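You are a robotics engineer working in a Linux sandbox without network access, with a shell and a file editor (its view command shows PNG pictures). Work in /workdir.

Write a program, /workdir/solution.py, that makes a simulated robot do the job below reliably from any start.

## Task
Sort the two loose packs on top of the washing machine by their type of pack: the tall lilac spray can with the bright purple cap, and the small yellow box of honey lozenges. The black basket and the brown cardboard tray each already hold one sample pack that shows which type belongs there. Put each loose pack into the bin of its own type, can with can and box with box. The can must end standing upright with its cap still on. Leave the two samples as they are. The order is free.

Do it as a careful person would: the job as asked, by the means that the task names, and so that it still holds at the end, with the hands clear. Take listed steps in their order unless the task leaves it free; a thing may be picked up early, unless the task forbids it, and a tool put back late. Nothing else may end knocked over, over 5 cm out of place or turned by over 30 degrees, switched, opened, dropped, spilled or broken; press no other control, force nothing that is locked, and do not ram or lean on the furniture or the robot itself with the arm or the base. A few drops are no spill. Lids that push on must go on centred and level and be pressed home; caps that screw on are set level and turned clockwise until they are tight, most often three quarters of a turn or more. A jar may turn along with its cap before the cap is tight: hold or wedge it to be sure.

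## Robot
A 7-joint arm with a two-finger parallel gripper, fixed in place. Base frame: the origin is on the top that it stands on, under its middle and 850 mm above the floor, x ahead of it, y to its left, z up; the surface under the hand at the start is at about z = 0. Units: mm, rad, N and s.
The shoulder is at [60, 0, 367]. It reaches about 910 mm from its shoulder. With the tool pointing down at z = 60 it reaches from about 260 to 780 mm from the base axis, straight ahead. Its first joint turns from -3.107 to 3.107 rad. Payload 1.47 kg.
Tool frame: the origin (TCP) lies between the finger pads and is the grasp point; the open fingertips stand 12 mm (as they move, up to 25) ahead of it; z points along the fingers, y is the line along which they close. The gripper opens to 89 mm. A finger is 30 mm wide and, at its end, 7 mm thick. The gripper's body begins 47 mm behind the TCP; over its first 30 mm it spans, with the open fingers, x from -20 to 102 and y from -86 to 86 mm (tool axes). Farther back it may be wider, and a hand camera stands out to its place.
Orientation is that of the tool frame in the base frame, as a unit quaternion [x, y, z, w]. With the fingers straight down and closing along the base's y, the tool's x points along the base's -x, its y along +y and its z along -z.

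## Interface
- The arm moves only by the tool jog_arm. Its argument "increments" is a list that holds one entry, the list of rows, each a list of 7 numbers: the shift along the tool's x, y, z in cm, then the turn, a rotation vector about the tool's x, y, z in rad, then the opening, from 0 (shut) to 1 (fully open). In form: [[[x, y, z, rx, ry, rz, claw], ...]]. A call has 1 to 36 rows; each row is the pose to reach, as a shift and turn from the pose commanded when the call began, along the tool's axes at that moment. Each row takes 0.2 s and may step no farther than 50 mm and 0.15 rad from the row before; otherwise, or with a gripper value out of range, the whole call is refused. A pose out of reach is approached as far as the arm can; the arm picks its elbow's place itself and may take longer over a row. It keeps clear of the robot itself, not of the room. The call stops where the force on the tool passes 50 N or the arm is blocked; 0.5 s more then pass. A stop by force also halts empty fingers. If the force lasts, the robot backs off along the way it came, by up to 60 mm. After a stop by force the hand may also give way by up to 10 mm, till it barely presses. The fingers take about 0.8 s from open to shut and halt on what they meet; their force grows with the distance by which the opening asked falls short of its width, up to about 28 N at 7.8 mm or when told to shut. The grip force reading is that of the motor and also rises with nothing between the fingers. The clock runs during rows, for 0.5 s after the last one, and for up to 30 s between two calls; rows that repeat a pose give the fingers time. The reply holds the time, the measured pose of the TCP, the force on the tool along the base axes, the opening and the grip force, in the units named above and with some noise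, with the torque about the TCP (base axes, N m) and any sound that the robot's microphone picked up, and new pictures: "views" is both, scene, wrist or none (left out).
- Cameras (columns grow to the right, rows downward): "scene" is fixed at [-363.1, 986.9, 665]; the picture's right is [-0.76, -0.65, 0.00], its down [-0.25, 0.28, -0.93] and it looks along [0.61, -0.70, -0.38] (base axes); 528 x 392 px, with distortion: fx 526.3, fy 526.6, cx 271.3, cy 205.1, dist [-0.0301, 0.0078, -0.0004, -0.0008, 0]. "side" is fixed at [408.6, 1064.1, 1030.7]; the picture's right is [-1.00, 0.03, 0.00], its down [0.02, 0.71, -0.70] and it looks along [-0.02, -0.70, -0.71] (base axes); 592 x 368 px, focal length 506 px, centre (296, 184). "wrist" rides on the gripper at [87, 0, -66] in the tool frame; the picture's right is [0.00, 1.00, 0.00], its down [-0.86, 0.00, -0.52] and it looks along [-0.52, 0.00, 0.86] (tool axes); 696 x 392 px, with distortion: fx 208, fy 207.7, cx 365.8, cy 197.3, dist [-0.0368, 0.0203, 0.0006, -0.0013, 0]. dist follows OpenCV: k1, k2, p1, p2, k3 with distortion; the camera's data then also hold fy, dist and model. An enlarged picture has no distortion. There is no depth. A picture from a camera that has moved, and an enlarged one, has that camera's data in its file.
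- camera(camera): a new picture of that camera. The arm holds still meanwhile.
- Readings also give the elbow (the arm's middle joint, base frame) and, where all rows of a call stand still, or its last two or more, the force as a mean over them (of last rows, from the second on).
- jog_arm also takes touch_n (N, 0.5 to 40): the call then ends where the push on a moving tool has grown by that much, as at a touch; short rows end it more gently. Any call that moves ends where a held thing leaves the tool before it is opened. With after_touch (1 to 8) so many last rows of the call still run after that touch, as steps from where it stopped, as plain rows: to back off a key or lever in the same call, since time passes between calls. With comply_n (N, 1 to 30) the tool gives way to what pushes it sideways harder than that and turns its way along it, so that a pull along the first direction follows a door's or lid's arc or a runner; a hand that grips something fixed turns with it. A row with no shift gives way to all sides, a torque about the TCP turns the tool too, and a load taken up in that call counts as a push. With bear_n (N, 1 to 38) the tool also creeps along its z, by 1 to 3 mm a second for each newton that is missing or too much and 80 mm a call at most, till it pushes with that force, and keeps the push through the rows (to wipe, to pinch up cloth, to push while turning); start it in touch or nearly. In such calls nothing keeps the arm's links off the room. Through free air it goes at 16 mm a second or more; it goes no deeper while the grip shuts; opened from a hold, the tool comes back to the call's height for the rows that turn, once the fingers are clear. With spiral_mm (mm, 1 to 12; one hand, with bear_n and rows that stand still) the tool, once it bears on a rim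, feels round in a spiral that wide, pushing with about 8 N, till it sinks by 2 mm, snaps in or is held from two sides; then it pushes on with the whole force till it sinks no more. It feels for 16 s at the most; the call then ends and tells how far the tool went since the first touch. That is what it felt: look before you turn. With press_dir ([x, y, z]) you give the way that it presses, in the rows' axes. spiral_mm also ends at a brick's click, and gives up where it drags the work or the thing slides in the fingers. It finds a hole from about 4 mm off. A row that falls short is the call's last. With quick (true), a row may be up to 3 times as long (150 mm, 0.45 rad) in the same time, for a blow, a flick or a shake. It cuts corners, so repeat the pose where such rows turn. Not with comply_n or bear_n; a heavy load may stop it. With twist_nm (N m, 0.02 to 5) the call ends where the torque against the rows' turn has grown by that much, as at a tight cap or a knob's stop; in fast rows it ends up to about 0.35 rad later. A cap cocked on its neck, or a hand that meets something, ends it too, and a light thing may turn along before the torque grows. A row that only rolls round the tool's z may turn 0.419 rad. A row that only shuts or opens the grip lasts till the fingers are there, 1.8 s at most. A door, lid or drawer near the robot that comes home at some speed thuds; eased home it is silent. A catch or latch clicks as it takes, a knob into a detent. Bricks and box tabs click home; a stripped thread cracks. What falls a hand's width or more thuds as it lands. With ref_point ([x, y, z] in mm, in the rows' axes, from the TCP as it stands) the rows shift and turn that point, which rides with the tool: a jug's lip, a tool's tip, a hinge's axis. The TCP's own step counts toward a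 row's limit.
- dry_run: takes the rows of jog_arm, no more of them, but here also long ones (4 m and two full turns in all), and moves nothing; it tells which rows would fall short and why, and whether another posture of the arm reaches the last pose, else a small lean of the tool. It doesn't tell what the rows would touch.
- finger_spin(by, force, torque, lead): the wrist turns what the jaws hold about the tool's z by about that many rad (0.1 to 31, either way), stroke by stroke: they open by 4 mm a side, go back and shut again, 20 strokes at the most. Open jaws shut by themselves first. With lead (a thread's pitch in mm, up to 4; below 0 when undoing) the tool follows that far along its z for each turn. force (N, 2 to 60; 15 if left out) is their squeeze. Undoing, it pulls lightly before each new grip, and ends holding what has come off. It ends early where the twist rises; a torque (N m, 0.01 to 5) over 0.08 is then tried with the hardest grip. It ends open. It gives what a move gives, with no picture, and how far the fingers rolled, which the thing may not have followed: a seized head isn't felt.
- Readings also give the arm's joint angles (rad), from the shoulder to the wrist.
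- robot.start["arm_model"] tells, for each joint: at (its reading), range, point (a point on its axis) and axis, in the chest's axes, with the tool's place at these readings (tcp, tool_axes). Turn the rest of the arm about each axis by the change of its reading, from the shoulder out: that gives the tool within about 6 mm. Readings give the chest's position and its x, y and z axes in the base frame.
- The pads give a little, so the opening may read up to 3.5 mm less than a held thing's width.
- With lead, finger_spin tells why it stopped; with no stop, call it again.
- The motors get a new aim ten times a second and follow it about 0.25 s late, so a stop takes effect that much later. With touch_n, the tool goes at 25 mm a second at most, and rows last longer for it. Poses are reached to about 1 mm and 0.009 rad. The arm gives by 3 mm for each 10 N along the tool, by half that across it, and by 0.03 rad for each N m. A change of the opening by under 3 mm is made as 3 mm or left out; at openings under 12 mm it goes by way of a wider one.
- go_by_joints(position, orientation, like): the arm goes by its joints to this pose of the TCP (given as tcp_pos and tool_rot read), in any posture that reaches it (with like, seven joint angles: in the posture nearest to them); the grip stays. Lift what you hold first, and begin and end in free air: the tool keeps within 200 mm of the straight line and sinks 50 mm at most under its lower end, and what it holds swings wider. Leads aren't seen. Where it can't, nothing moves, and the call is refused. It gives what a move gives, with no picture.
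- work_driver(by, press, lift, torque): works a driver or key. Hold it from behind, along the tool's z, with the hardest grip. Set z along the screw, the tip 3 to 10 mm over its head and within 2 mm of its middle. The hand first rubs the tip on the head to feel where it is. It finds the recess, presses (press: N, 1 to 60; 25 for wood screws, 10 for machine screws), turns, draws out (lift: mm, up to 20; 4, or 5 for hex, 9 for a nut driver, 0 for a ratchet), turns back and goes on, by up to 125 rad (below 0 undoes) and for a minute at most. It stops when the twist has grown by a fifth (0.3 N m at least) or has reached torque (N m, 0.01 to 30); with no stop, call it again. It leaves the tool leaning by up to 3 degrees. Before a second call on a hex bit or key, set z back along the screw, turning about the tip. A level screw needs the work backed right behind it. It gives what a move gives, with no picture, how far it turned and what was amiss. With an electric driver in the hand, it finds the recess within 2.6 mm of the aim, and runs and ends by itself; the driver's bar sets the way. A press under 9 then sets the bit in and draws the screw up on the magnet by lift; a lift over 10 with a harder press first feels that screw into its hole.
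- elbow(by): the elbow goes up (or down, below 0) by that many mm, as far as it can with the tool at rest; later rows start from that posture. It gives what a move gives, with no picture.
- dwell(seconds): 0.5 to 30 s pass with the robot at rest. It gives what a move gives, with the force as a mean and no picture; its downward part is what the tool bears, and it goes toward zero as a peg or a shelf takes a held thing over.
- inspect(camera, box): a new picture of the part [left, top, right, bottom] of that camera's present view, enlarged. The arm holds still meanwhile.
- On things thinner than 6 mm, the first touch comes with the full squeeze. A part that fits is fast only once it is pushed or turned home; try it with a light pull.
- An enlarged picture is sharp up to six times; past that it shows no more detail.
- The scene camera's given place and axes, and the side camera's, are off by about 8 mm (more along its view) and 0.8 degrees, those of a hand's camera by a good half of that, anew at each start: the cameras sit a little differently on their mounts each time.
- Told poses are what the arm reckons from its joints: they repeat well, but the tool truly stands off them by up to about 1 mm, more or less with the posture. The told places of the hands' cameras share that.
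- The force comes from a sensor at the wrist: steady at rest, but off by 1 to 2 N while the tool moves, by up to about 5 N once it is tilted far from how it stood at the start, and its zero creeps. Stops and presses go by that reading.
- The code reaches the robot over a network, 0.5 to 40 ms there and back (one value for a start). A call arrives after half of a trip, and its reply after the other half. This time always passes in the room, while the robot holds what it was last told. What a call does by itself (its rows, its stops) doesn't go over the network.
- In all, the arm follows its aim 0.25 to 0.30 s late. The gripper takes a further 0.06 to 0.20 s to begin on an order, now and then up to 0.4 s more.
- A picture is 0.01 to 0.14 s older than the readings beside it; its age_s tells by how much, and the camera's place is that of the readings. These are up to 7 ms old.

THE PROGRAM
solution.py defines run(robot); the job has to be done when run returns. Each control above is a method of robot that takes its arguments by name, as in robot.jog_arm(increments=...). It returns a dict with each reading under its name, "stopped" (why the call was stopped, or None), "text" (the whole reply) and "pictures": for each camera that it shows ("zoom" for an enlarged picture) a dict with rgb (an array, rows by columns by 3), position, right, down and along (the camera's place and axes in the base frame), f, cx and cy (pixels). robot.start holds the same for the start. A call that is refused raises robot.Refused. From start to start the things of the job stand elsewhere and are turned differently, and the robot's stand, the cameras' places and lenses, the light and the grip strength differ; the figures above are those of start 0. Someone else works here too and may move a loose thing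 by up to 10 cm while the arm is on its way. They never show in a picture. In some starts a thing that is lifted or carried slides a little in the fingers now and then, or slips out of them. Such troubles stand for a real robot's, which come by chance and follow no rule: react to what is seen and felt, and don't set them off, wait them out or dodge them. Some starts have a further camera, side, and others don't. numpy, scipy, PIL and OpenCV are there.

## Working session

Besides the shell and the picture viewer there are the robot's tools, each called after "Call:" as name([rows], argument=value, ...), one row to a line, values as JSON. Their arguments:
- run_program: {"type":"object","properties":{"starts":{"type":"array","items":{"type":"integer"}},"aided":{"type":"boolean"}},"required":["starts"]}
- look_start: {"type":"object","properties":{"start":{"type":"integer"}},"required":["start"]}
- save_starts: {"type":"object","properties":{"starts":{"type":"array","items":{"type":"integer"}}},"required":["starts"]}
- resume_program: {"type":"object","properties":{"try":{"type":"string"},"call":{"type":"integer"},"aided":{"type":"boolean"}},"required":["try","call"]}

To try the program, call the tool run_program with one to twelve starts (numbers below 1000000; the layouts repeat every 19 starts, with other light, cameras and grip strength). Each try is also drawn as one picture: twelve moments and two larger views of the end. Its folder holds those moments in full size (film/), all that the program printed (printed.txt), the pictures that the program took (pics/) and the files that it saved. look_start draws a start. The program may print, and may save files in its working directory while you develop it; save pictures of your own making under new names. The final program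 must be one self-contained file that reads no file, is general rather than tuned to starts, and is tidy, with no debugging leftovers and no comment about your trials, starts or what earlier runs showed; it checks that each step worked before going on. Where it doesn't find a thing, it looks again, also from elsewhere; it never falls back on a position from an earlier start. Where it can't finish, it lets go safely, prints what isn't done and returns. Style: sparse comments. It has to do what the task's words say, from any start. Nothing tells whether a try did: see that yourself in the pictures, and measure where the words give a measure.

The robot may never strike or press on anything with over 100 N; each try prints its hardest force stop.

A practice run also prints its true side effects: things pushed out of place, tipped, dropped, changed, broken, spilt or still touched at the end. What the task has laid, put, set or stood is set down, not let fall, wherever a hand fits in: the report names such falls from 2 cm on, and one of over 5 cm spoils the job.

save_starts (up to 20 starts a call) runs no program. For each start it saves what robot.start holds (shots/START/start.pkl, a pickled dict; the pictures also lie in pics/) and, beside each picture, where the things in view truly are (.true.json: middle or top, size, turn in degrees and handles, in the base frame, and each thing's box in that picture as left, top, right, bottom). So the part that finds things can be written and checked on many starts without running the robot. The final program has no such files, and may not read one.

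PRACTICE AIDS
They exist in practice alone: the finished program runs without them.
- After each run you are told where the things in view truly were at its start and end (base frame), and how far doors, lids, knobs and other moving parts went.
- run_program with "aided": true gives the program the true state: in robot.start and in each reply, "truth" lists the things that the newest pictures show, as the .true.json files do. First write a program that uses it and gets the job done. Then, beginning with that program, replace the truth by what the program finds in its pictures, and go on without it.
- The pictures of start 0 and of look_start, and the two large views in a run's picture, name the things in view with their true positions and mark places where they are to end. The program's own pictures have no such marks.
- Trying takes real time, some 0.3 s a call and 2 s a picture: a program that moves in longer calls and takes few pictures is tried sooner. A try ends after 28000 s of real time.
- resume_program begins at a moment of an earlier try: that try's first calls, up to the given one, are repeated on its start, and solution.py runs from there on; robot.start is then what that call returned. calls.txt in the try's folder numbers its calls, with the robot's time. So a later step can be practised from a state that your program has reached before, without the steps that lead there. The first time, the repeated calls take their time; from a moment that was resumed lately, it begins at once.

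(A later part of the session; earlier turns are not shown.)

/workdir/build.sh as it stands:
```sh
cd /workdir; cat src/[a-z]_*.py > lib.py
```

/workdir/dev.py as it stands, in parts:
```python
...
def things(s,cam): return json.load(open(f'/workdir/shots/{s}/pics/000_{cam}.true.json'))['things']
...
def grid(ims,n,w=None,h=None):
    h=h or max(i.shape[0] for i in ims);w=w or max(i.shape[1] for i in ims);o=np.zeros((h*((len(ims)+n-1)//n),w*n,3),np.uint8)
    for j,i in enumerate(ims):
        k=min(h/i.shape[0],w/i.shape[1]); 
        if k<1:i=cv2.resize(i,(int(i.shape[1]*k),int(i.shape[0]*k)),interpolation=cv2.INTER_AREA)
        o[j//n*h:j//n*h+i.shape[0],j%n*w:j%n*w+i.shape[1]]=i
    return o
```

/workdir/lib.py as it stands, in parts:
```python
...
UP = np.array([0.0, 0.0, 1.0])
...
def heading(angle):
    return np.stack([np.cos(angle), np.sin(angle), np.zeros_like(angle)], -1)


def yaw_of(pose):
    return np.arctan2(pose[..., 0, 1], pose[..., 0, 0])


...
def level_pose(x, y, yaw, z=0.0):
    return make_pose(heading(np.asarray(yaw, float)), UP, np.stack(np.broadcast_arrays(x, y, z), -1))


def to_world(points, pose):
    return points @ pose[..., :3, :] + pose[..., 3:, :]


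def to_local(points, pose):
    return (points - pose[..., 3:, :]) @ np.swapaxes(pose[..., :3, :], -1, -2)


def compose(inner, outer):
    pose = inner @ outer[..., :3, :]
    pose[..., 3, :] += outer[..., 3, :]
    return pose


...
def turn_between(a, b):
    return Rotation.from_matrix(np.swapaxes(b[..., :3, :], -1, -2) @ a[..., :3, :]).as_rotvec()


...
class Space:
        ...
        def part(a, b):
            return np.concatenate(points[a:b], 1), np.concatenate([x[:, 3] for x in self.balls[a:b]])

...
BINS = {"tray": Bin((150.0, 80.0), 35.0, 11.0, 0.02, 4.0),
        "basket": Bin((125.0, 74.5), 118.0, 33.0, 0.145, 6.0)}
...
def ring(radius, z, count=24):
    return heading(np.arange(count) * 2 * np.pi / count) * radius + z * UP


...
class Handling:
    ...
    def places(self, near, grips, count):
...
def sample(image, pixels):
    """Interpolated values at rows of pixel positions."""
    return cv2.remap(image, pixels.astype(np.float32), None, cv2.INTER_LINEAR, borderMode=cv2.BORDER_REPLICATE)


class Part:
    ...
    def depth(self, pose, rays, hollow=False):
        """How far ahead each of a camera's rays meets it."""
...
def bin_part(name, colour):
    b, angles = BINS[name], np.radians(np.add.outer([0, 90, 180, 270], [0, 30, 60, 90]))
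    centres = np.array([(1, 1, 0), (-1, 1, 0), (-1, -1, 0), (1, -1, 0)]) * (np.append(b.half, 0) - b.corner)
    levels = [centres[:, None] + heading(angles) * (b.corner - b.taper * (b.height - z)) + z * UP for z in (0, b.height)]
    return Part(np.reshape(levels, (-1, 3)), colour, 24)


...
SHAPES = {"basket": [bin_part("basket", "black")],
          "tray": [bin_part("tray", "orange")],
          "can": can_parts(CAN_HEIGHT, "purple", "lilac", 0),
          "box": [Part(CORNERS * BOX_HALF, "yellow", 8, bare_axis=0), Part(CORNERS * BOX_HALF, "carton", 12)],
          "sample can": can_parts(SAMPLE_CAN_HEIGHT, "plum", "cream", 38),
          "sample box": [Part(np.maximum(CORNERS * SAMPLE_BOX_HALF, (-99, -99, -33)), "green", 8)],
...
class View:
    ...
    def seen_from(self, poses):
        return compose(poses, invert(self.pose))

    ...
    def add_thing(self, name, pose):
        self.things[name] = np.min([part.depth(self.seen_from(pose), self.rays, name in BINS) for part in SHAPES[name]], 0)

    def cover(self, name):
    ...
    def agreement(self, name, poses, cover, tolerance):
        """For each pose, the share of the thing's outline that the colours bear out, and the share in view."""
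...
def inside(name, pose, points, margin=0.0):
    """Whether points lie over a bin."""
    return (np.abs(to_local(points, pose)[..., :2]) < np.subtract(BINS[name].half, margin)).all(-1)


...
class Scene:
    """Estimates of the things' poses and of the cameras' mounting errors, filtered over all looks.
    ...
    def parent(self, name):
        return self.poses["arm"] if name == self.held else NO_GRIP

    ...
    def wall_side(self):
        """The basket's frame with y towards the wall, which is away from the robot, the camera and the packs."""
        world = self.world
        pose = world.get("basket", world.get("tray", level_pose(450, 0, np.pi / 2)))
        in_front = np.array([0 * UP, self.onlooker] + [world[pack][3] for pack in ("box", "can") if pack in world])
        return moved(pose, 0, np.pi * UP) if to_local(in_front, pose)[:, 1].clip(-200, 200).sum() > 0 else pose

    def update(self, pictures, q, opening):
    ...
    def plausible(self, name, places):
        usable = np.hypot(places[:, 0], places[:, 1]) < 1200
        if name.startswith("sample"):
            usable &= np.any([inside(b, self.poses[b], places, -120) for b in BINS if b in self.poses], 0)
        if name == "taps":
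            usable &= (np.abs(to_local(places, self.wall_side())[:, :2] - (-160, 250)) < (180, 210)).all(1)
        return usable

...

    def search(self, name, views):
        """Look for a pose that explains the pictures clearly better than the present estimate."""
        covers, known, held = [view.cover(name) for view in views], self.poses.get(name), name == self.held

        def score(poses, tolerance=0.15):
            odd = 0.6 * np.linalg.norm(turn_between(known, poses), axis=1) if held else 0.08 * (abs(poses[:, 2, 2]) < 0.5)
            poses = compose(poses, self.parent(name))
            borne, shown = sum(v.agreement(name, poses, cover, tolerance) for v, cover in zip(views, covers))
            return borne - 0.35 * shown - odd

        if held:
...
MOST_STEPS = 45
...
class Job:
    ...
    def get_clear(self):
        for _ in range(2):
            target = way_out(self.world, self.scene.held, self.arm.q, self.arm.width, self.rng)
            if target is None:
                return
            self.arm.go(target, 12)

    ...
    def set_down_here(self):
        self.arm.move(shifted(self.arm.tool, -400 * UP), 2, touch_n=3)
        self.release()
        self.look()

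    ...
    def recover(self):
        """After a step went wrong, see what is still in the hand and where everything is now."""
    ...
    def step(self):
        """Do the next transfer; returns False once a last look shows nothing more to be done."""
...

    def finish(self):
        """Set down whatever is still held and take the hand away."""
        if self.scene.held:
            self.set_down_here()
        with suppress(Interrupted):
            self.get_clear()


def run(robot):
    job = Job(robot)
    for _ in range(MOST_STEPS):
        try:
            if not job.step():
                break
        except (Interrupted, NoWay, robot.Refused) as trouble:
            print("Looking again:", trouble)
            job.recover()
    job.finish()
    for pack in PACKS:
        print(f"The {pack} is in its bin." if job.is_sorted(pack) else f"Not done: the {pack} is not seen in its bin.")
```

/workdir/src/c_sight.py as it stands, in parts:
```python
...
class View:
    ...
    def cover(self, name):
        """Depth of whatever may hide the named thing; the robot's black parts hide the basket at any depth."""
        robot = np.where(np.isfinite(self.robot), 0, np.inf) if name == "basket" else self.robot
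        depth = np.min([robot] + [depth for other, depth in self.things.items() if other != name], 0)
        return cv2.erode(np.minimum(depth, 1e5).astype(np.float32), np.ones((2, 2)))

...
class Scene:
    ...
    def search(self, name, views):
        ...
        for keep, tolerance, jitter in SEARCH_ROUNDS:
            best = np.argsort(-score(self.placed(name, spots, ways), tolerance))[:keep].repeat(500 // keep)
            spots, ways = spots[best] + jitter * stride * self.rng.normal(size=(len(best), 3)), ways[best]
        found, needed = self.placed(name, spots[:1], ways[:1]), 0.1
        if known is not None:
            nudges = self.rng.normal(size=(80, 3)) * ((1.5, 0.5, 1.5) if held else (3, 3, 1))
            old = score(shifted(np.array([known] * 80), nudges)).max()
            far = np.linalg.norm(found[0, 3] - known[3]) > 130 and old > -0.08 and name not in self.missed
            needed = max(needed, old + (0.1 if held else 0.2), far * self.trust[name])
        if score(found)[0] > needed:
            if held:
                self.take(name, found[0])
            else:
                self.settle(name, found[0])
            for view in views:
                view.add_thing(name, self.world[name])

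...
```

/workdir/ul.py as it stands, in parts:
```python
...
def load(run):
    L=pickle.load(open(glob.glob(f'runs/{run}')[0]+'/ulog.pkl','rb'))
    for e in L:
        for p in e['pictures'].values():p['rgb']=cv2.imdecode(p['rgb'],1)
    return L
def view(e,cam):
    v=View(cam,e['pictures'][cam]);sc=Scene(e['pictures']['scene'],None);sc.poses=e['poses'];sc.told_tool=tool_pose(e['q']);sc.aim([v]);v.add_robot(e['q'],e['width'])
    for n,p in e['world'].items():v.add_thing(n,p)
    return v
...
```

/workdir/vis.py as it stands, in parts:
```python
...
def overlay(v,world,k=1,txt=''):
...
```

View /workdir/runs/020_start67/film.png

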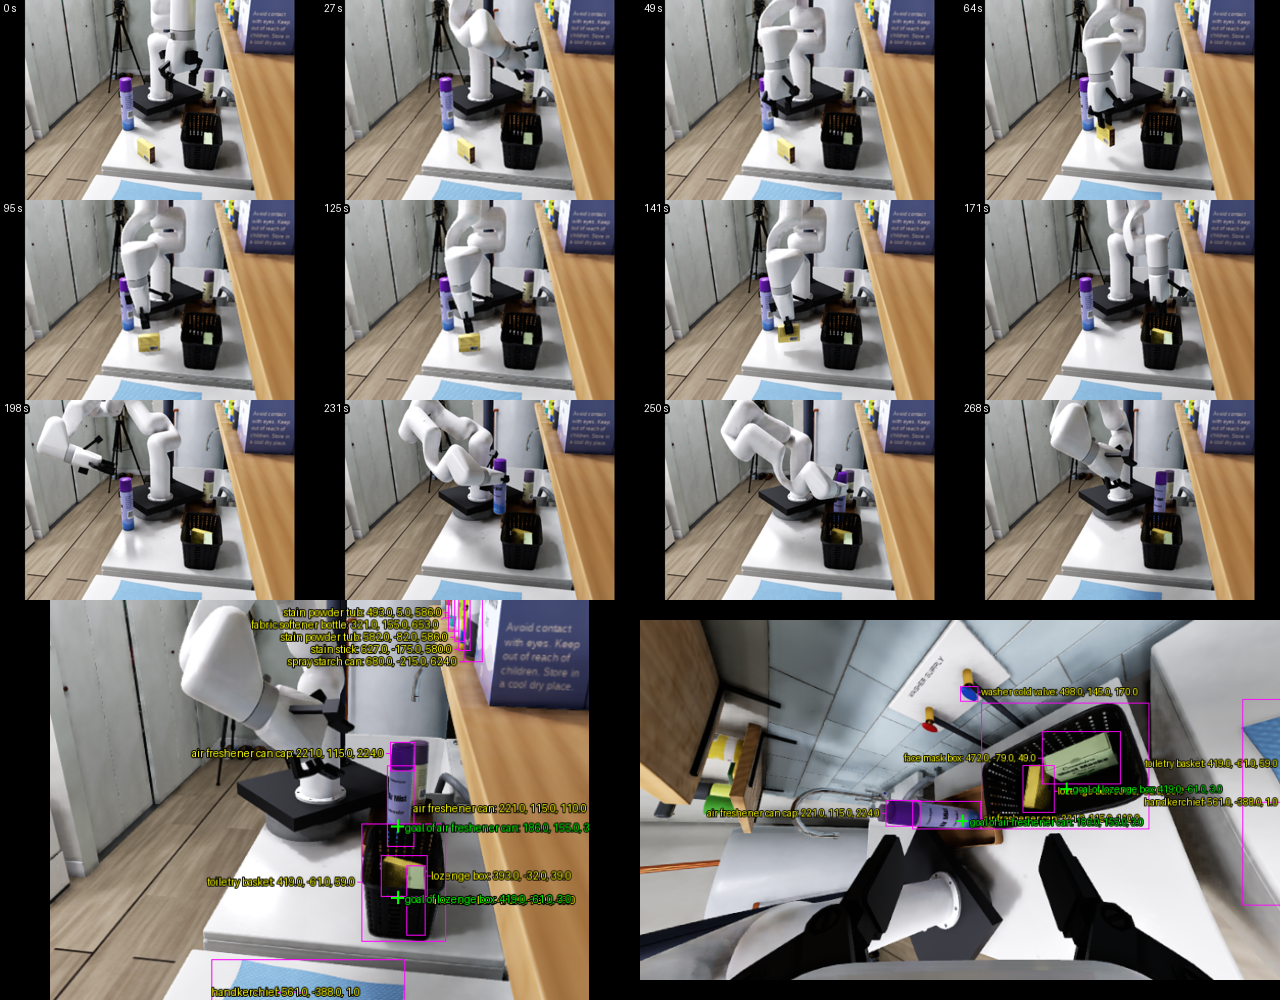

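```bash
cd /workdir; export OMP_NUM_THREADS=1 OPENBLAS_NUM_THREADS=1; cat ul.py; cat rp.py; python ul.py 020_start67:1:cw 020_start67:21:cw; python - <<'EOF'
import pickle,numpy as np
L=pickle.load(open('runs/020_start67/ulog.pkl','rb'))
for i in (0,1,2,20,21,23):
    print(i,{n:p[3].round().tolist() for n,p in L[i]['world'].items()})
EOF
```

```text
from vis import *
import pickle,glob,sys
def load(run):
    L=pickle.load(open(glob.glob(f'runs/{run}')[0]+'/ulog.pkl','rb'))
    for e in L:
        for p in e['pictures'].values():p['rgb']=cv2.imdecode(p['rgb'],1)
    return L
def view(e,cam):
    v=View(cam,e['pictures'][cam]);sc=Scene(e['pictures']['scene'],None);sc.poses=e['poses'];sc.told_tool=tool_pose(e['q']);sc.aim([v]);v.add_robot(e['q'],e['width'])
    for n,p in e['world'].items():v.add_thing(n,p)
    return v
if __name__=='__main__':
    ims=[]
    for a in sys.argv[1:]:
        run,i,cams=a.split(':');e=load(run)[int(i)]
        ims+=[overlay(view(e,c),e['world'],1,f"{run[-3:]} {i} {e['tag']}") for k,c in(('c','scene'),('s','side'),('w','wrist')) if k in cams and c in e['pictures']]
    cv2.imwrite('m1.png',dev.grid(ims,3,500,330) if len(ims)>4 else dev.grid(ims,2,600,360))
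# replay the logged looks of an unaided run through the present Scene
from ul import *
import os,time
np.set_printoptions(suppress=True,precision=2,linewidth=190)
def replay(run,upto=999,noside=False,keep=()):
    L=load(run);sc=Scene(L[0]['pictures']['scene'],np.random.default_rng(0));out=[]
    for i,e in enumerate(L[:upto]):
        if e['held'] and not sc.held:sc.take(e['held'],e['before'][e['held']])
        if sc.held and not e['held']:
            if sc.held in e['before']:sc.put(tool_pose(L[i-1]['q']) if 0 else compose(invert(L[i-1]['poses'][sc.held]),e['before'][sc.held]))
            else:sc.forget(sc.held)
        before=dict(sc.poses)
        V=sc.update({k:v for k,v in e['pictures'].items() if not(noside and k=='side')},e['q'],e['width'])
        ch=['%s%.0f'%(n,np.linalg.norm(sc.poses[n][3]-before[n][3])) if n in before else '+'+n for n in SHAPES if n in sc.poses and i and (n not in before or np.linalg.norm(sc.poses[n][3]-before[n][3])>5)]
        g=''
        if sc.held:
            p=sc.poses[sc.held];g='%s %s rot %.2f | was %s'%(sc.held,p[3].round(1),np.linalg.norm(turn_between(g0,p)) if L[i-1]['held'] else np.linalg.norm(turn_between(g0:=e['before'][sc.held],p)),e['poses'][sc.held][3].round(0))
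        if ch or sc.missed or (g and not os.environ.get('Q')):print(i,e['tag'],*ch,*(['MISSED',*sc.missed] if sc.missed else []),g,flush=True)
        if i in keep:out.append((i,V,sc.world))
    return sc,out
if __name__=='__main__':
    for r in sys.argv[1:]:
        for d in sorted(glob.glob('runs/'+r)):
            if os.path.exists(d+'/ulog.pkl'):print('==',d);replay(d[5:],noside=bool(os.environ.get('NOSIDE')))
0 {'basket': [421.0, -63.0, -1.0], 'tray': [-291.0, 1173.0, 0.0], 'can': [81.0, -202.0, 123.0], 'box': [323.0, -260.0, 35.0], 'sample box': [474.0, -81.0, 49.0]}
1 {'basket': [421.0, -59.0, -1.0], 'tray': [-286.0, 1174.0, 0.0], 'can': [81.0, -198.0, 122.0], 'box': [324.0, -256.0, 35.0], 'sample box': [475.0, -77.0, 49.0], 'taps': [449.0, 196.0, 1.0]}
2 {'basket': [422.0, -59.0, -1.0], 'tray': [249.0, 92.0, -0.0], 'can': [81.0, -199.0, 123.0], 'box': [324.0, -257.0, 35.0], 'sample can': [126.0, 266.0, 100.0], 'sample box': [475.0, -77.0, 50.0], 'taps': [449.0, 196.0, 0.0]}
20 {'basket': [421.0, -60.0, -1.0], 'tray': [250.0, 91.0, -3.0], 'can': [79.0, -197.0, 124.0], 'box': [393.0, -29.0, 58.0], 'sample can': [124.0, 271.0, 99.0], 'sample box': [475.0, -78.0, 50.0], 'taps': [450.0, 196.0, 0.0]}
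21 {'basket': [421.0, -60.0, -1.0], 'tray': [-310.0, 1210.0, 0.0], 'can': [79.0, -197.0, 124.0], 'box': [393.0, -30.0, 38.0], 'sample can': [124.0, 271.0, 99.0], 'sample box': [475.0, -78.0, 50.0], 'taps': [450.0, 196.0, 0.0]}
23 {'basket': [421.0, -61.0, -1.0], 'tray': [259.0, 81.0, -1.0], 'can': [80.0, -198.0, 123.0], 'box': [393.0, -29.0, 39.0], 'sample can': [127.0, 266.0, 100.0], 'sample box': [475.0, -78.0, 50.0], 'taps': [449.0, 196.0, -0.0]}
```

View /workdir/m1.png

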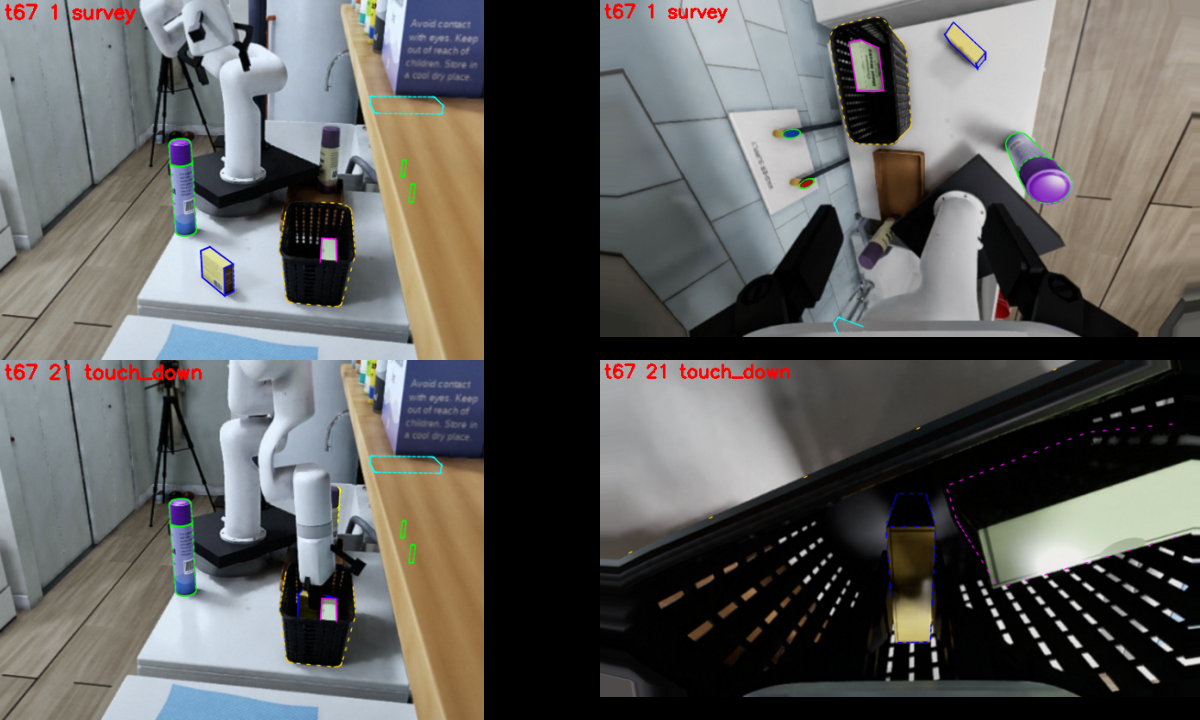

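```bash
cd /workdir; export OMP_NUM_THREADS=1 OPENBLAS_NUM_THREADS=1; python - <<'EOF'
from ul import *
L=load('020_start67')
ims=[]
for i in (1,2,23):
    e=L[i];v=view(e,'wrist')
    ims.append(overlay(v,e['world'],1,f'{i}'))
    ims.append((np.dstack([v.masks['orange']]*3)*255).astype(np.uint8))
cv2.imwrite('m1.png',dev.grid(ims,2,696,392))
for i,e in enumerate(L):print(i,e['tag'],e['world']['tray'][3].round(),np.degrees(yaw_of(e['world']['tray'])).round(),end=' | ')
EOF
```

```text
0 _i [-291. 1173.    0.] 50.0 | 1 survey [-286. 1174.    0.] 49.0 | 2 survey [249.  92.  -0.] -46.0 | 3 travel [248.  92.  -1.] -46.0 | 4 travel [249.  92.  -1.] -46.0 | 5 pick [248.  92.  -1.] -46.0 | 6 pick [249.  92.  -2.] -46.0 | 7 pick [249.  92.  -2.] -46.0 | 8 recover [249.  92.  -2.] -46.0 | 9 recover [249.  92.  -2.] -46.0 | 10 travel [249.  92.  -2.] -45.0 | 11 pick [249.  92.  -2.] -46.0 | 12 pick [249.  92.  -2.] -46.0 | 13 recover [250.  92.  -2.] -46.0 | 14 travel [250.  92.  -2.] -45.0 | 15 pick [250.  92.  -2.] -46.0 | 16 pick [251.  91.  -2.] -46.0 | 17 pick [251.  91.  -2.] -46.0 | 18 travel [251.  91.  -3.] -46.0 | 19 travel [250.  91.  -3.] -46.0 | 20 place [250.  91.  -3.] -46.0 | 21 touch_down [-310. 1210.    0.] 49.0 | 22 place [-308. 1207.    0.] 48.0 | 23 survey [259.  81.  -1.] -47.0 | 24 travel [259.  82.  -1.] -47.0 | 25 travel [258.  83.  -2.] -47.0 | 26 travel [259.  83.  -2.] -47.0 | 27 pick [260.  82.  -2.] -47.0 | 28 pick [260.  82.  -2.] -47.0 | 29 pick [261.  81.  -2.] -47.0 | 30 travel [261.  81.  -2.] -47.0 | 31 travel [262.  80.  -2.] -47.0 | 32 place [262.  80.  -2.] -47.0 | 33 touch_down [262.  80.  -2.] -47.0 | 34 place [262.  80.  -2.] -47.0 | 35 survey [262.  81.  -2.] -47.0 | 
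```

View /workdir/m1.png

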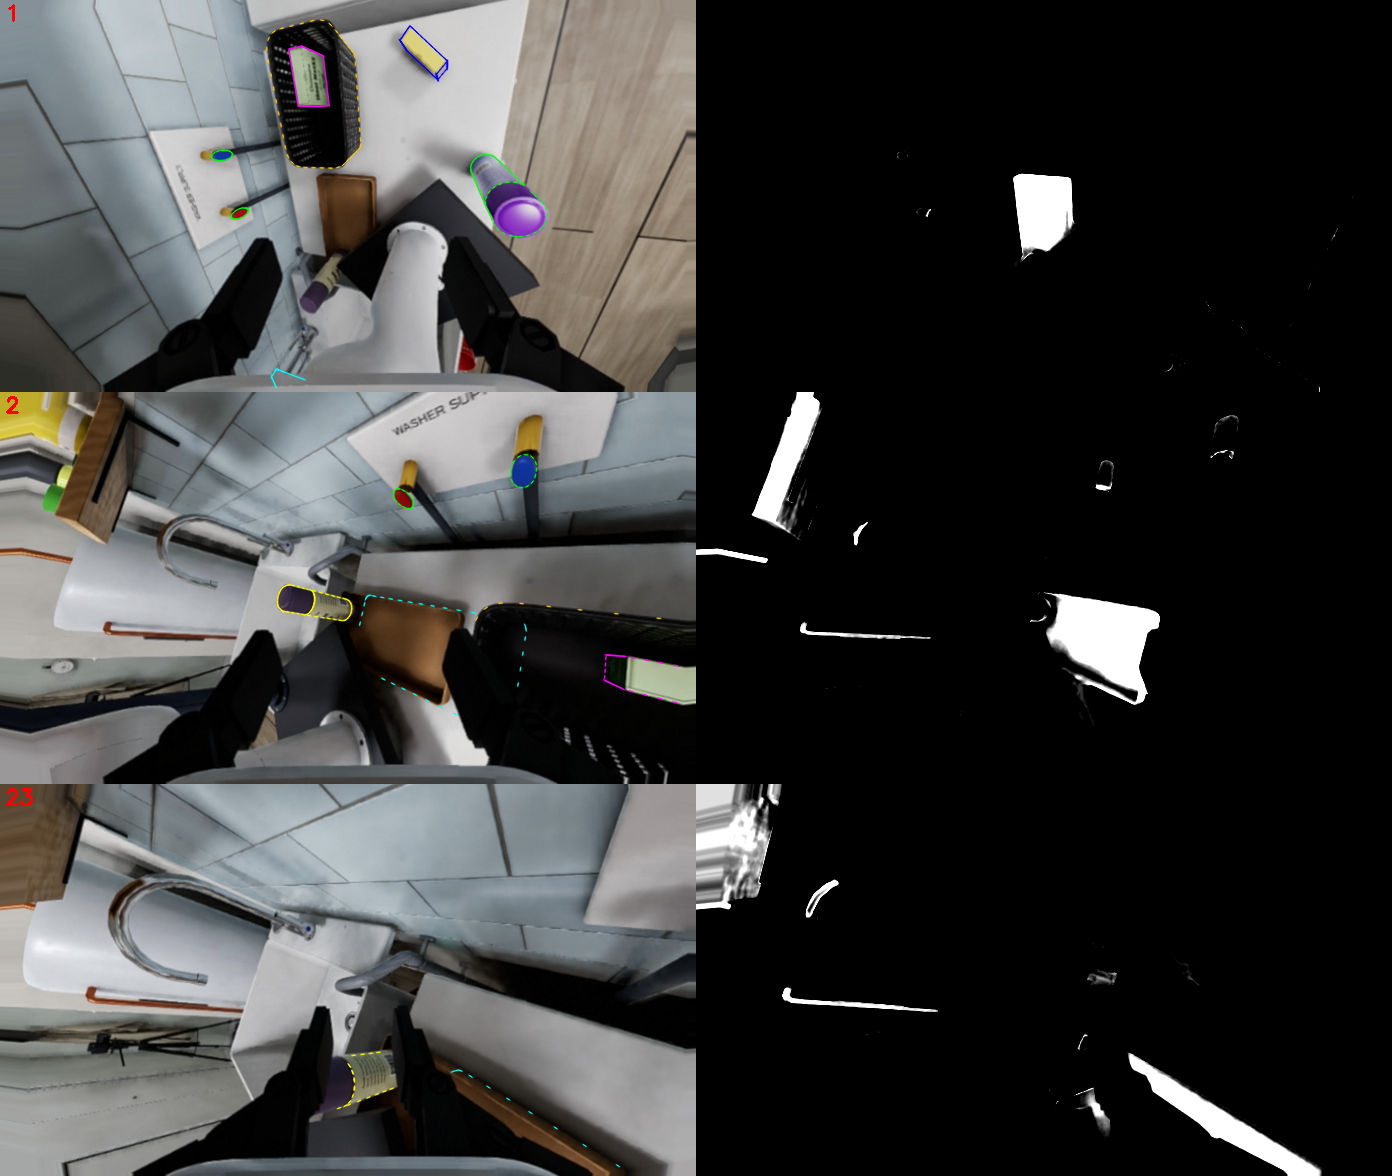

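```bash
cd /workdir; export OMP_NUM_THREADS=1 OPENBLAS_NUM_THREADS=1; rm -rf src.bak3; cp -r src src.bak3; cp lib.py lib_before.txt
cat > ev.py <<'EOF'
# replay first looks (no side camera) and compare with the truth of the layout
from ul import *
import os,json,re,pickle
np.set_printoptions(suppress=True,precision=0,linewidth=190)
def truth_of(run):
    L=pickle.load(open(f'runs/{run}/ulog.pkl','rb'))
    if 'side' in L[0]['pictures']:
        e=next(e for e in L if e['tag'] in('pick',))
        return e['world']
for d in sys.argv[2:]:
  for dd in sorted(glob.glob('runs/'+d)):
    if not os.path.exists(dd+'/ulog.pkl'):continue
    run=dd[5:];L=load(run)
    try:T=truth_of(run)
    except StopIteration:continue
    if T is None:
        T=dict(next(e for e in L if e['tag']=='pick')['world'])
        if run.endswith('67'):T['tray']=level_pose(186,155,0)
    sc=Scene(L[0]['pictures']['scene'],np.random.default_rng(int(os.environ.get('SEED',0))));out=[]
    for i,e in enumerate(L):
        if e['held']:break
        sc.update({k:v for k,v in e['pictures'].items() if not(sys.argv[1]=='1' and k=='side')},e['q'],e['width'])
        w=sc.world
        bad=['%s%s%.0f'%(n,'!' if n in sc.sighted else '',np.linalg.norm(w[n][3,:2]-T[n][3,:2])) if n in w else '-'+n for n in T if n not in w or np.linalg.norm(w[n][3,:2]-T[n][3,:2])>(30 if i==0 else 12)]
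        if bad:out.append('%d%s:%s'%(i,e['tag'][0],','.join(bad)))
    print(run,' | '.join(out),flush=True)
EOF
ls -d runs/*/ulog.pkl | wc -l; time (python ev.py 1 '01[0-4]*' > e1a.txt & python ev.py 1 '01[67]*' '020*' > e1b.txt; wait); cat e1a.txt e1b.txt | cut -c1-260
```

```text
35
011_start0 
011_start1 
012_start41 
012_start42 0r:-sample can,-taps | 1s:tray!13 | 2t:tray!12
012_start43 
012_start44 
012_start45 
012_start47 0r:tray!43,sample can63
013_start45 
013_start46 
013_start48 0r:sample can31
014_start49 
014_start50 
014_start51 
014_start52 
014_start53 
014_start54 
016_start51 
016_start53 
016_start54 
017_start55 
017_start57 
017_start58 
017_start60 
017_start61 0_:-taps | 6r:box!61 | 7t:box!61 | 8p:box!61 | 9p:box!61
017_start62 
017_start63 
020_start64 
020_start65 
020_start66 0_:-taps
020_start67 0_:tray1123,-sample can,-taps
020_start68 
020_start69 
real	3m28.607s
user	6m37.748s
sys	0m1.808s
```

```bash
cd /workdir; export OMP_NUM_THREADS=1 OPENBLAS_NUM_THREADS=1; python - <<'EOF'
p='src/c_sight.py';s=open(p).read()
s=s.replace('''    def search(self, name, views):
''','''    def oddness(self, name, poses):
        """What speaks against poses: the things stand upright and together, each bin by itself with a sample."""
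        if name == self.held:
            return 0.6 * np.linalg.norm(turn_between(self.poses[name], poses), axis=1)
        odd = 0.08 * (np.abs(poses[:, 2, 2]) < 0.5)
        others = {other: self.poses[other] for other in self.sighted - {name, self.held}}
        if len(others) > 1:
            odd += np.linalg.norm(poses[:, 3] - np.median([pose[3] for pose in others.values()], 0), axis=1) > 750
        if name in BINS:
            rim = to_world(SHAPES[name][0].points[::8], poses)
            for other in set(BINS) & set(others):
                odd += 0.25 * (self.trust[other] > self.trust[name]) * inside(other, others[other], rim, 15).any(1)
            samples = np.array([pose[3] for other, pose in others.items() if other.startswith("sample")])
            if len(samples) == len(BINS):
                odd += 0.25 * ~inside(name, poses, samples).any(1)
        return odd

    def search(self, name, views):
''')
s=s.replace('''            odd = 0.6 * np.linalg.norm(turn_between(known, poses), axis=1) if held else 0.08 * (abs(poses[:, 2, 2]) < 0.5)
            poses = compose(poses, self.parent(name))
            borne, shown = sum(v.agreement(name, poses, cover, tolerance) for v, cover in zip(views, covers))
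            return borne - 0.35 * shown - odd
''','''            placed = compose(poses, self.parent(name))
            borne, shown = sum(v.agreement(name, placed, cover, tolerance) for v, cover in zip(views, covers))
            return borne - 0.35 * shown - self.oddness(name, poses)
''')
s=s.replace("usable = np.hypot(places[:, 0], places[:, 1]) < 1200","usable = np.hypot(places[:, 0], places[:, 1]) < 1100")
open(p,'w').write(s)
EOF
bash build.sh; cat vis.py | head -20; python - <<'EOF'
from lib import *
for b in BINS:print(b,len(SHAPES[b][0].points),SHAPES[b][0].points[::8].round().tolist())
EOF
cat > ev67.py <<'EOF'
from ul import *
L=load('020_start67')
for seed in range(int(sys.argv[1]),int(sys.argv[2])):
    sc=Scene(L[0]['pictures']['scene'],np.random.default_rng(seed));o=[]
    for i in (0,2,3,4,23):
        e=L[i];sc.update(e['pictures'],e['q'],e['width']);w=sc.world
        o.append('%.0f%s'%(np.linalg.norm(w['tray'][3,:2]-(186,155)),'!' if 'tray' in sc.sighted else '') if 'tray' in w else '-')
    print(seed,o,flush=True)
EOF
python ev67.py 0 4 & python ev67.py 4 8; wait
```

```text
from lib import *
import dev
COL={'can':(0,255,0),'box':(255,0,0),'sample can':(0,255,255),'sample box':(255,0,255),'tray':(255,255,0),'basket':(0,200,255),'taps':(0,255,0)}
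def overlay(v,world,k=1,txt=''):
    im=cv2.resize((v.rgb[...,::-1]*255).clip(0,255).astype(np.uint8),None,fx=k,fy=k,interpolation=cv2.INTER_CUBIC)
    for n,p in world.items():
        for part in SHAPES[n]:
            e=v.outline(part,p[None],v.cover(n))
            for px,o,s in zip(e.pixels,e.outward,e.visible):
                if np.abs(px).max()<2000 and s:
                    a=(px+.5)*k-.5;t=np.array([-o[1],o[0]])*2
                    cv2.line(im,tuple(np.rint((a-t)*16).astype(int)),tuple(np.rint((a+t)*16).astype(int)),COL[n],1,cv2.LINE_AA,4)
    cv2.putText(im,txt,(5,20),0,.7,(0,0,255),2)
    return im
def errors(W,T):
    o={}
    for n in SHAPES:
        if n not in W:o[n]=None;continue
        d=W[n][3]-T[n][3];a=np.degrees(wrap(np.arctan2(*W[n][0,1::-1])-np.arctan2(*T[n][0,1::-1]),2*np.pi if n=='taps' else np.pi))
        o[n]=(np.hypot(*d[:2]),d[2],np.degrees(np.arccos(min(1,W[n][2,2]))) if n.endswith('can') else a)
tray 128 [[139.0, 79.0, 9.0], [-149.0, 69.0, 9.0], [-149.0, -34.0, 0.0], [147.0, -77.0, 35.0], [142.0, 79.0, 35.0], [12.0, 80.0, 35.0], [149.0, 69.0, 9.0], [144.0, -78.0, 9.0], [-12.0, -80.0, 35.0], [127.0, -79.0, 0.0], [-58.0, -79.0, 0.0], [-142.0, -79.0, 35.0], [142.0, -79.0, 0.0], [-35.0, 79.0, 0.0], [149.0, 12.0, 0.0], [-149.0, 72.0, 0.0]]
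basket 152 [[80.0, -74.0, 118.0], [92.0, -73.0, 106.0], [-12.0, -57.0, 0.0], [-113.0, -54.0, 59.0], [-110.0, -42.0, 12.0], [-120.0, 42.0, 83.0], [116.0, 42.0, 59.0], [-115.0, -64.0, 118.0], [-92.0, -59.0, 12.0], [104.0, -63.0, 59.0], [110.0, -42.0, 12.0], [125.0, 10.0, 118.0], [34.0, 74.0, 118.0], [106.0, 66.0, 83.0], [92.0, 73.0, 106.0], [96.0, -56.0, 0.0], [103.0, -52.0, 0.0], [-58.0, 57.0, 0.0], [-96.0, 56.0, 0.0]]
4 ['93', '91!', '25!', '24!', '24!']
0 ['93', '91!', '28!', '27!', '26!']
5 ['93', '91!', '28!', '27!', '26!']
1 ['89', '85!', '25!', '25!', '24!']
6 ['93', '91!', '3!', '3!', '3!']
2 ['93', '91!', '28!', '27!', '26!']
7 ['89', '86!', '24!', '23!', '23!']
3 ['93', '91!', '25!', '24!', '24!']
```

```bash
cd /workdir; export OMP_NUM_THREADS=1 OPENBLAS_NUM_THREADS=1; time (SEED=1 python ev.py 1 '01[0-4]*' > e1a.txt & SEED=1 python ev.py 1 '01[67]*' '020*' > e1b.txt; wait); cat e1a.txt e1b.txt | awk 'NF>1' | cut -c1-260;  (python ev.py 0 '01[0-4]*' > e0a.txt & python ev.py 0 '01[67]*' > e0b.txt; wait); echo with side; cat e0a.txt e0b.txt | awk 'NF>1' | cut -c1-260
```

```text
012_start42 0r:sample can42,-taps | 1s:tray!13,sample can35 | 2t:sample can36 | 3t:sample can35 | 4p:sample can35 | 5p:sample can34
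012_start47 0r:tray!44,sample can66
013_start48 0r:sample can31
017_start55 0_:-taps
017_start61 0_:-taps | 6r:box!61 | 7t:box!61 | 8p:box!61 | 9p:box!61
020_start64 0_:-taps
020_start66 0_:-taps
020_start67 0_:tray89,-taps | 1s:tray!85 | 2s:tray!22 | 3t:tray!12
with side
012_start45 0r:-sample can,-taps
012_start47 0r:-sample can
013_start45 0r:-sample can,-taps
014_start53 0_:-taps
014_start54 0_:-taps
016_start53 0_:-taps
016_start54 0_:-taps
017_start55 0_:-taps
017_start61 6r:box!61 | 7t:box!61 | 8p:box!61 | 9p:box!61
real	2m53.376s
user	5m31.997s
sys	0m1.452s
```

```bash
cd /workdir; export OMP_NUM_THREADS=1 OPENBLAS_NUM_THREADS=1; python - <<'EOF'
p='src/c_sight.py';s=open(p).read()
s=s.replace("rim = to_world(SHAPES[name][0].points[::8], poses)","rim = to_world(ring(1, 0, 12) * (*BINS[name].half, 0), poses)")
s=s.replace("inside(other, others[other], rim, 15).any(1)","inside(other, others[other], rim, 8).any(1)")
open(p,'w').write(s)
EOF
bash build.sh; cat > ev67.py <<'EOF'
from ul import *
L=load('020_start67')
for seed in range(int(sys.argv[1]),int(sys.argv[2])):
    sc=Scene(L[0]['pictures']['scene'],np.random.default_rng(seed));o=[]
    for i in (0,1,2,3):
        e=L[i];V=sc.update(e['pictures'],e['q'],e['width']);w=sc.world
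        T=level_pose(186,155,np.radians(-47))
        sco=lambda P:sum(v.agreement('tray',P[None],v.cover('tray'),0.15) for v in V)[:,0].round(2).tolist()
        o.append('%s%s %s %s'%(to_local(w['tray'][3:],T)[0,:2].round(),'!' if 'tray' in sc.sighted else '',sco(w['tray']),sco(T)) if 'tray' in w else '-')
    print(seed,o,flush=True)
EOF
python ev67.py 0 3 & python ev67.py 3 6; wait
```

```text
0 ['[ 58. -72.] [0.25, 0.43] [0.22, 0.33]', '[ 58. -70.]! [0.51, 0.92] [0.67, 0.87]', '[0. 1.]! [0.47, 0.79] [0.49, 0.81]', '[-0.  0.]! [0.4, 0.67] [0.46, 0.68]']
3 ['[ 58. -72.] [0.27, 0.44] [0.23, 0.34]', '[ 58. -70.]! [0.48, 0.89] [0.67, 0.87]', '[0. 1.]! [0.47, 0.79] [0.49, 0.81]', '[-0.  0.]! [0.4, 0.67] [0.46, 0.68]']
1 ['[ 52. -72.] [0.28, 0.45] [0.23, 0.34]', '[ 50. -69.]! [0.46, 0.9] [0.65, 0.86]', '[22.  1.]! [0.45, 0.75] [0.49, 0.81]', '[12.  1.]! [0.38, 0.68] [0.46, 0.68]']
4 ['[ 59. -72.] [0.25, 0.43] [0.23, 0.37]', '[ 58. -70.]! [0.52, 0.92] [0.67, 0.87]', '[-0.  1.]! [0.47, 0.79] [0.49, 0.81]', '[-0.  0.]! [0.41, 0.67] [0.46, 0.7]']
2 ['[ 58. -72.] [0.25, 0.43] [0.21, 0.32]', '[ 58. -70.]! [0.52, 0.92] [0.67, 0.87]', '[-0.  1.]! [0.47, 0.79] [0.49, 0.81]', '[-0.  0.]! [0.4, 0.67] [0.46, 0.7]']
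5 ['[ 59. -72.] [0.26, 0.43] [0.21, 0.3]', '[ 58. -70.]! [0.51, 0.92] [0.67, 0.87]', '[0. 1.]! [0.47, 0.79] [0.49, 0.81]', '[-0.  0.]! [0.4, 0.67] [0.46, 0.68]']
```

```bash
cd /workdir; export OMP_NUM_THREADS=1 OPENBLAS_NUM_THREADS=1; python - <<'EOF'
p='src/c_sight.py';s=open(p).read()
s=s.replace("old + (0.1 if held else 0.2)","old + (0.1 if held or name in BINS else 0.2)")
open(p,'w').write(s)
EOF
bash build.sh; python ev67.py 0 3 & python ev67.py 3 6; wait; time (Q=1 python rp.py '020*' '017_start5*' > r1.txt & NOSIDE=1 Q=1 python rp.py '017*' > r2.txt; wait); cut -c1-110 r1.txt; echo NOSIDE; cut -c1-110 r2.txt
```

```text
3 ['[ 58. -72.] [0.27, 0.44] [0.23, 0.34]', '[-2.  2.]! [0.7, 0.9] [0.66, 0.87]', '[-1.  2.]! [0.49, 0.8] [0.49, 0.81]', '[-1.  1.]! [0.42, 0.67] [0.46, 0.71]']
0 ['[ 58. -72.] [0.25, 0.43] [0.22, 0.33]', '[-2.  2.]! [0.7, 0.9] [0.66, 0.87]', '[-1.  2.]! [0.49, 0.8] [0.49, 0.81]', '[-1.  1.]! [0.42, 0.68] [0.46, 0.7]']
4 ['[ 59. -72.] [0.25, 0.43] [0.23, 0.37]', '[-2.  2.]! [0.7, 0.9] [0.66, 0.87]', '[-1.  2.]! [0.49, 0.81] [0.49, 0.81]', '[-1.  1.]! [0.42, 0.68] [0.46, 0.71]']
1 ['[ 52. -72.] [0.28, 0.45] [0.23, 0.34]', '[-3.  2.]! [0.7, 0.9] [0.67, 0.87]', '[-1.  2.]! [0.48, 0.79] [0.5, 0.81]', '[-2.  1.]! [0.42, 0.67] [0.46, 0.7]']
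2 ['[ 58. -72.] [0.25, 0.43] [0.21, 0.32]', '[-2.  2.]! [0.7, 0.9] [0.66, 0.87]', '[-1.  2.]! [0.49, 0.81] [0.49, 0.81]', '[-1.  1.]! [0.42, 0.68] [0.46, 0.71]']
5 ['[ 59. -72.] [0.26, 0.43] [0.21, 0.3]', '[-2.  2.]! [0.7, 0.9] [0.66, 0.87]', '[-1.  2.]! [0.49, 0.81] [0.5, 0.81]', '[-1.  1.]! [0.42, 0.67] [0.46, 0.71]']
Still running in the background as job /tmp/bash_jobs.1000/ed65c050fcb3 (pid 7244).
```

```bash
cd /workdir; tail -n +7 /tmp/bash_jobs.1000/ed65c050fcb3/stdout | cut -c1-120; cat /tmp/bash_jobs.1000/ed65c050fcb3/stderr
```

```text
== runs/020_start64
1 survey basket10 tray9 can9 box9 sample can10 sample box10 taps11 
7 recover +box 
18 travel box12 box [ 3.5 -0.2 41.3] rot 0.03 | was [ 4. -0. 41.]
== runs/020_start65
11 place box5 
== runs/020_start66
1 survey basket25 tray8 can9 sample can8 sample box8 +taps 
== runs/020_start67
1 survey tray96 can5 sample can12 +taps 
3 travel MISSED taps 
4 travel MISSED taps 
5 pick MISSED taps 
6 pick MISSED taps 
7 pick box24 MISSED taps box [-5.  -0.6 55. ] rot 0.01 | was [-5. -1. 54.]
8 recover MISSED taps box [-5.3 -0.7 55.3] rot 0.01 | was [-5. -1. 54.]
9 recover +box MISSED taps 
10 travel MISSED taps 
11 pick MISSED taps 
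12 pick MISSED taps 
13 recover MISSED taps 
14 travel MISSED taps 
15 pick MISSED taps 
16 pick MISSED taps 
17 pick MISSED taps box [-1.7  0.1 30. ] rot 0.01 | was [-2. -0. 30.]
18 travel MISSED taps box [-2.7 -0.9 30.1] rot 0.01 | was [-2. -1. 30.]
19 travel box5 MISSED taps box [-4.2 -1.2 35.2] rot 0.02 | was [-4. -1. 35.]
20 place MISSED taps box [-4.2 -1.1 35.9] rot 0.02 | was [-4. -1. 35.]
21 touch_down MISSED taps box [-2.9 -1.  35.7] rot 0.03 | was [-3. -1. 35.]
22 place MISSED taps 
23 survey MISSED taps 
32 place MISSED sample can can [-40.3   2.2  18.4] rot 0.01 | was [-40.   2.  18.]
33 touch_down MISSED taps can [-40.2   2.7  18. ] rot 0.01 | was [-40.   3.  17.]
== runs/020_start68
1 survey basket6 tray6 can5 box6 sample can6 sample box6 taps5 
8 place box6 box [ 2.2  1.5 43.3] rot 0.02 | was [ 2.  1. 43.]
== runs/020_start69
22 place can5 
== runs/017_start55
1 survey +taps 
6 pick box30 box [-6.6 -0.1 54.2] rot 0.01 | was [-7. -0. 54.]
16 travel box8 box [-7.8 -1.3 32.2] rot 0.08 | was [-7. -1. 32.]
18 place box6 box [-6.8 -1.2 37.9] rot 0.07 | was [-7. -1. 38.]
20 place MISSED taps 
== runs/017_start57
7 travel box12 box [-5.7  0.2 34.2] rot 0.03 | was [-6.  0. 34.]
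18 travel can7 can [-29.3   0.2   6.5] rot 0.02 | was [-29.   0.   6.]
== runs/017_start58
8 pick box30 box [-7.2  0.2 54.7] rot 0.01 | was [-7.  0. 55.]
32 pick can29 can [-57.7   1.4  15.2] rot 0.01 | was [-58.   1.  15.]
34 recover can39 can [-93.2   2.   30.5] rot 0.03 | was [-93.   2.  30.]
39 pick can46 can [-74.4   0.8  18.2] rot 0.01 | was [-74.   1.  18.]
45 pick can45 can [-74.3   0.8  18.3] rot 0.01 | was [-74.   1.  18.]
51 pick can25 can [-54.8   0.2  10.6] rot 0.03 | was [-55.   0.  11.]
56 place can26 
NOSIDE
== runs/017_start55
1 survey can6 box7 sample box7 taps6 
6 pick box30 box [-7.3 -0.2 54.5] rot 0.01 | was [-7. -0. 54.]
16 travel box6 box [-7.5 -0.2 32.9] rot 0.05 | was [-7. -1. 32.]
18 place box6 box [-6.1 -2.5 37.7] rot 0.05 | was [-7. -1. 38.]
20 place MISSED taps 
== runs/017_start57
7 travel box13 box [-6.   0.  34.5] rot 0.03 | was [-6.  0. 34.]
18 travel can6 can [-29.6   0.3   7.2] rot 0.02 | was [-29.   0.   6.]
== runs/017_start58
8 pick box30 box [-7.1  0.2 54.5] rot 0.01 | was [-7.  0. 55.]
26 place box5 
32 pick can29 can [-57.6   1.3  14.9] rot 0.00 | was [-58.   1.  15.]
34 recover can39 can [-93.5   1.9  30.5] rot 0.03 | was [-93.   2.  30.]
39 pick can46 can [-74.4   0.7  18.2] rot 0.02 | was [-74.   1.  18.]
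45 pick can45 can [-74.3   0.8  17.7] rot 0.01 | was [-74.   1.  18.]
51 pick can25 can [-54.8   0.2  10. ] rot 0.03 | was [-55.   0.  11.]
56 place can27 
== runs/017_start60
1 survey tray8 can6 box8 sample can10 sample box11 taps14 
2 travel sample box6 taps6 
8 travel box6 box [-2.4 -0.5 30.1] rot 0.01 | was [-3. -0. 30.]
17 pick can38 can [-66.8   0.3   3.1] rot 0.02 | was [-67.   1.   6.]
== runs/017_start61
1 survey sample can11 +taps 
6 recover box66 
29 recover +box 
34 travel box10 box [-0.5 -1.  34.5] rot 0.01 | was [-1. -1. 35.]
35 travel box6 box [-2.  -1.4 39.9] rot 0.01 | was [-2. -1. 40.]
38 place box7 box [-3.  -1.3 47. ] rot 0.01 | was [-3. -1. 47.]
== runs/017_start62
1 survey basket6 tray7 can5 sample can6 sample box6 taps9 
17 place can7 can [-45.5   0.3  27.5] rot 0.00 | was [-45.  -0.  27.]
19 place can5 
== runs/017_start63
1 survey box5 
12 place box6 

real	11m0.085s
user	17m49.619s
sys	0m2.570s
```

```bash
cd /workdir; export OMP_NUM_THREADS=1 OPENBLAS_NUM_THREADS=1; python - <<'EOF'
import re
p='src/e_job.py';s=open(p).read()
s=s.replace('''    def finish(self):
        """Set down whatever is still held and take the hand away."""
        if self.scene.held:
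            self.set_down_here()
        with suppress(Interrupted):
            self.get_clear()


def run(robot):
    job = Job(robot)
    for _ in range(MOST_STEPS):
        try:
            if not job.step():
                break
        except (Interrupted, NoWay, robot.Refused) as trouble:
            print("Looking again:", trouble)
            job.recover()
    job.finish()
''','''    def finish(self):
        """Set down whatever is still held and take the hand away."""
        if self.scene.held:
            self.set_down_here()
        self.get_clear()


def run(robot):
    job, troubles = Job(robot), (Interrupted, NoWay, robot.Refused)
    for _ in range(MOST_STEPS):
        try:
            if not job.step():
                break
        except troubles as trouble:
            print("Looking again:", trouble)
            with suppress(*troubles):
                job.recover()
    with suppress(*troubles):
        job.finish()
''')
open(p,'w').write(s)
for f in 'bcde':
    import glob
    p=glob.glob(f'src/{f}_*.py')[0];s=open(p).read()
    open(p,'w').write('\n\n'+s.lstrip('\n'))
EOF
bash build.sh; python - <<'EOF'
import ast,re,collections
src=open('/workdir/lib.py').read();t=ast.parse(src)
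loads=collections.Counter()
for n in ast.walk(t):
    if isinstance(n,ast.Name) and isinstance(n.ctx,ast.Load):loads[n.id]+=1
    if isinstance(n,ast.Attribute) and isinstance(n.ctx,ast.Load):loads[n.attr]+=1
for n in ast.walk(t):
    if isinstance(n,(ast.FunctionDef,ast.ClassDef)) and not loads[n.name] and not n.name.startswith('__'):print('unused def',n.name)
    if isinstance(n,ast.Name) and isinstance(n.ctx,ast.Store) and not loads[n.id] and n.id!='_':print('unused name',n.id,n.lineno)
    if isinstance(n,ast.Attribute) and isinstance(n.ctx,ast.Store) and not loads[n.attr]:print('unused attr',n.attr,n.lineno)
    if isinstance(n,ast.alias) and not loads[(n.asname or n.name)]:print('unused import',n.name)
    if isinstance(n,ast.FunctionDef):
        used={x.id for x in ast.walk(n) if isinstance(x,ast.Name) and isinstance(x.ctx,ast.Load)}
        st={x.id for x in ast.walk(n) if isinstance(x,ast.Name) and isinstance(x.ctx,ast.Store)}|{a.arg for a in n.args.args}
        u=st-used-{'_','self'}
        if u:print('unused local',n.name,u)
for i,l in enumerate(src.split('\n'),1):
    if len(l)>120:print('long',i,len(l),l.strip()[:60])
    if l!=l.rstrip():print('trail',i)
print(len(src.split('\n')))
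print([m.start() for m in re.finditer(r'\n\n\n\n',src)])
EOF
grep -n "#" lib.py | grep -v -- "-----"
```

```text
unused def run
long 874 121 levels = [centres[:, None] + heading(angles) * (b.corner - b
long 945 123 self.things[name] = np.min([part.depth(self.seen_from(pose),
1699
[]
447:    blocks = [((-2000, 2000), (55, 900), (0, 2000)),        # wall
448:              ((-90, 90), (-12, 60), (0, 195)),             # taps and hoses
449:              ((-135, 135), (40, 60), (0, 262)),            # panel behind the taps
450:              ((-2000, 2000), (-170, 900), (508, 2000)),    # shelf and what stands on it
451:              ((-2000, -270), (-110, 60), (0, 2000)),       # shelf bracket and sink tap
452:              ((-2000, -315), (-620, 60), (0, 70)),         # sink
453:              ((410, 2000), (-620, 60), (0, 70))]           # things on the dryer
481:# Degrees that the fingers point down, and mm over the can's middle; the further ones suit a lying can.
781:# Soft limits (none, full, full, none) of hue in degrees, of saturation and of brightness.
851:        # A grazed glossy face mirrors the room, so its colour ends short of the rim.
1005:# Standard deviations of shifts and turns along x, y and z.
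1018:# Rounds of the search: poses kept, tolerance of the outline as a share of the thing's size, jitter.
1532:        # The can is heavy enough for the wrist to feel it slip or touch something.
1602:            # Its rim can rest on the pads' edges, so they are eased and lowered before they part.
```

```bash
cd /workdir; export OMP_NUM_THREADS=1 OPENBLAS_NUM_THREADS=1; python - <<'EOF'
p='src/c_sight.py';s=open(p).read()
s=s.replace('''    levels = [centres[:, None] + heading(angles) * (b.corner - b.taper * (b.height - z)) + z * UP for z in (0, b.height)]
''','''    levels = [centres[:, None] + heading(angles) * (b.corner - b.taper * (b.height - z)) + z * UP
              for z in (0, b.height)]
''')
s=s.replace('''        self.things[name] = np.min([part.depth(self.seen_from(pose), self.rays, name in BINS) for part in SHAPES[name]], 0)
''','''        depths = [part.depth(self.seen_from(pose), self.rays, name in BINS) for part in SHAPES[name]]
        self.things[name] = np.min(depths, 0)
''')
s=s.replace('''world.get("tray", level_pose(450, 0, np.pi / 2)))''','''world.get("tray", STRAIGHT_AHEAD))''')
s=s.replace('''# Rounds of the search:''','''STRAIGHT_AHEAD = level_pose(450, 0, np.pi / 2)
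# Rounds of the search:''')
open(p,'w').write(s)
EOF
bash build.sh; cp lib.py solution.py; python -c "import solution"; awk 'length>120' solution.py | wc -l; grep -c "pickle\|open(" solution.py; md5sum solution.py; cp solution.py final_v1.txt
```

```text
0
0
ee416c517461e24355e2516ba109f623  solution.py
```

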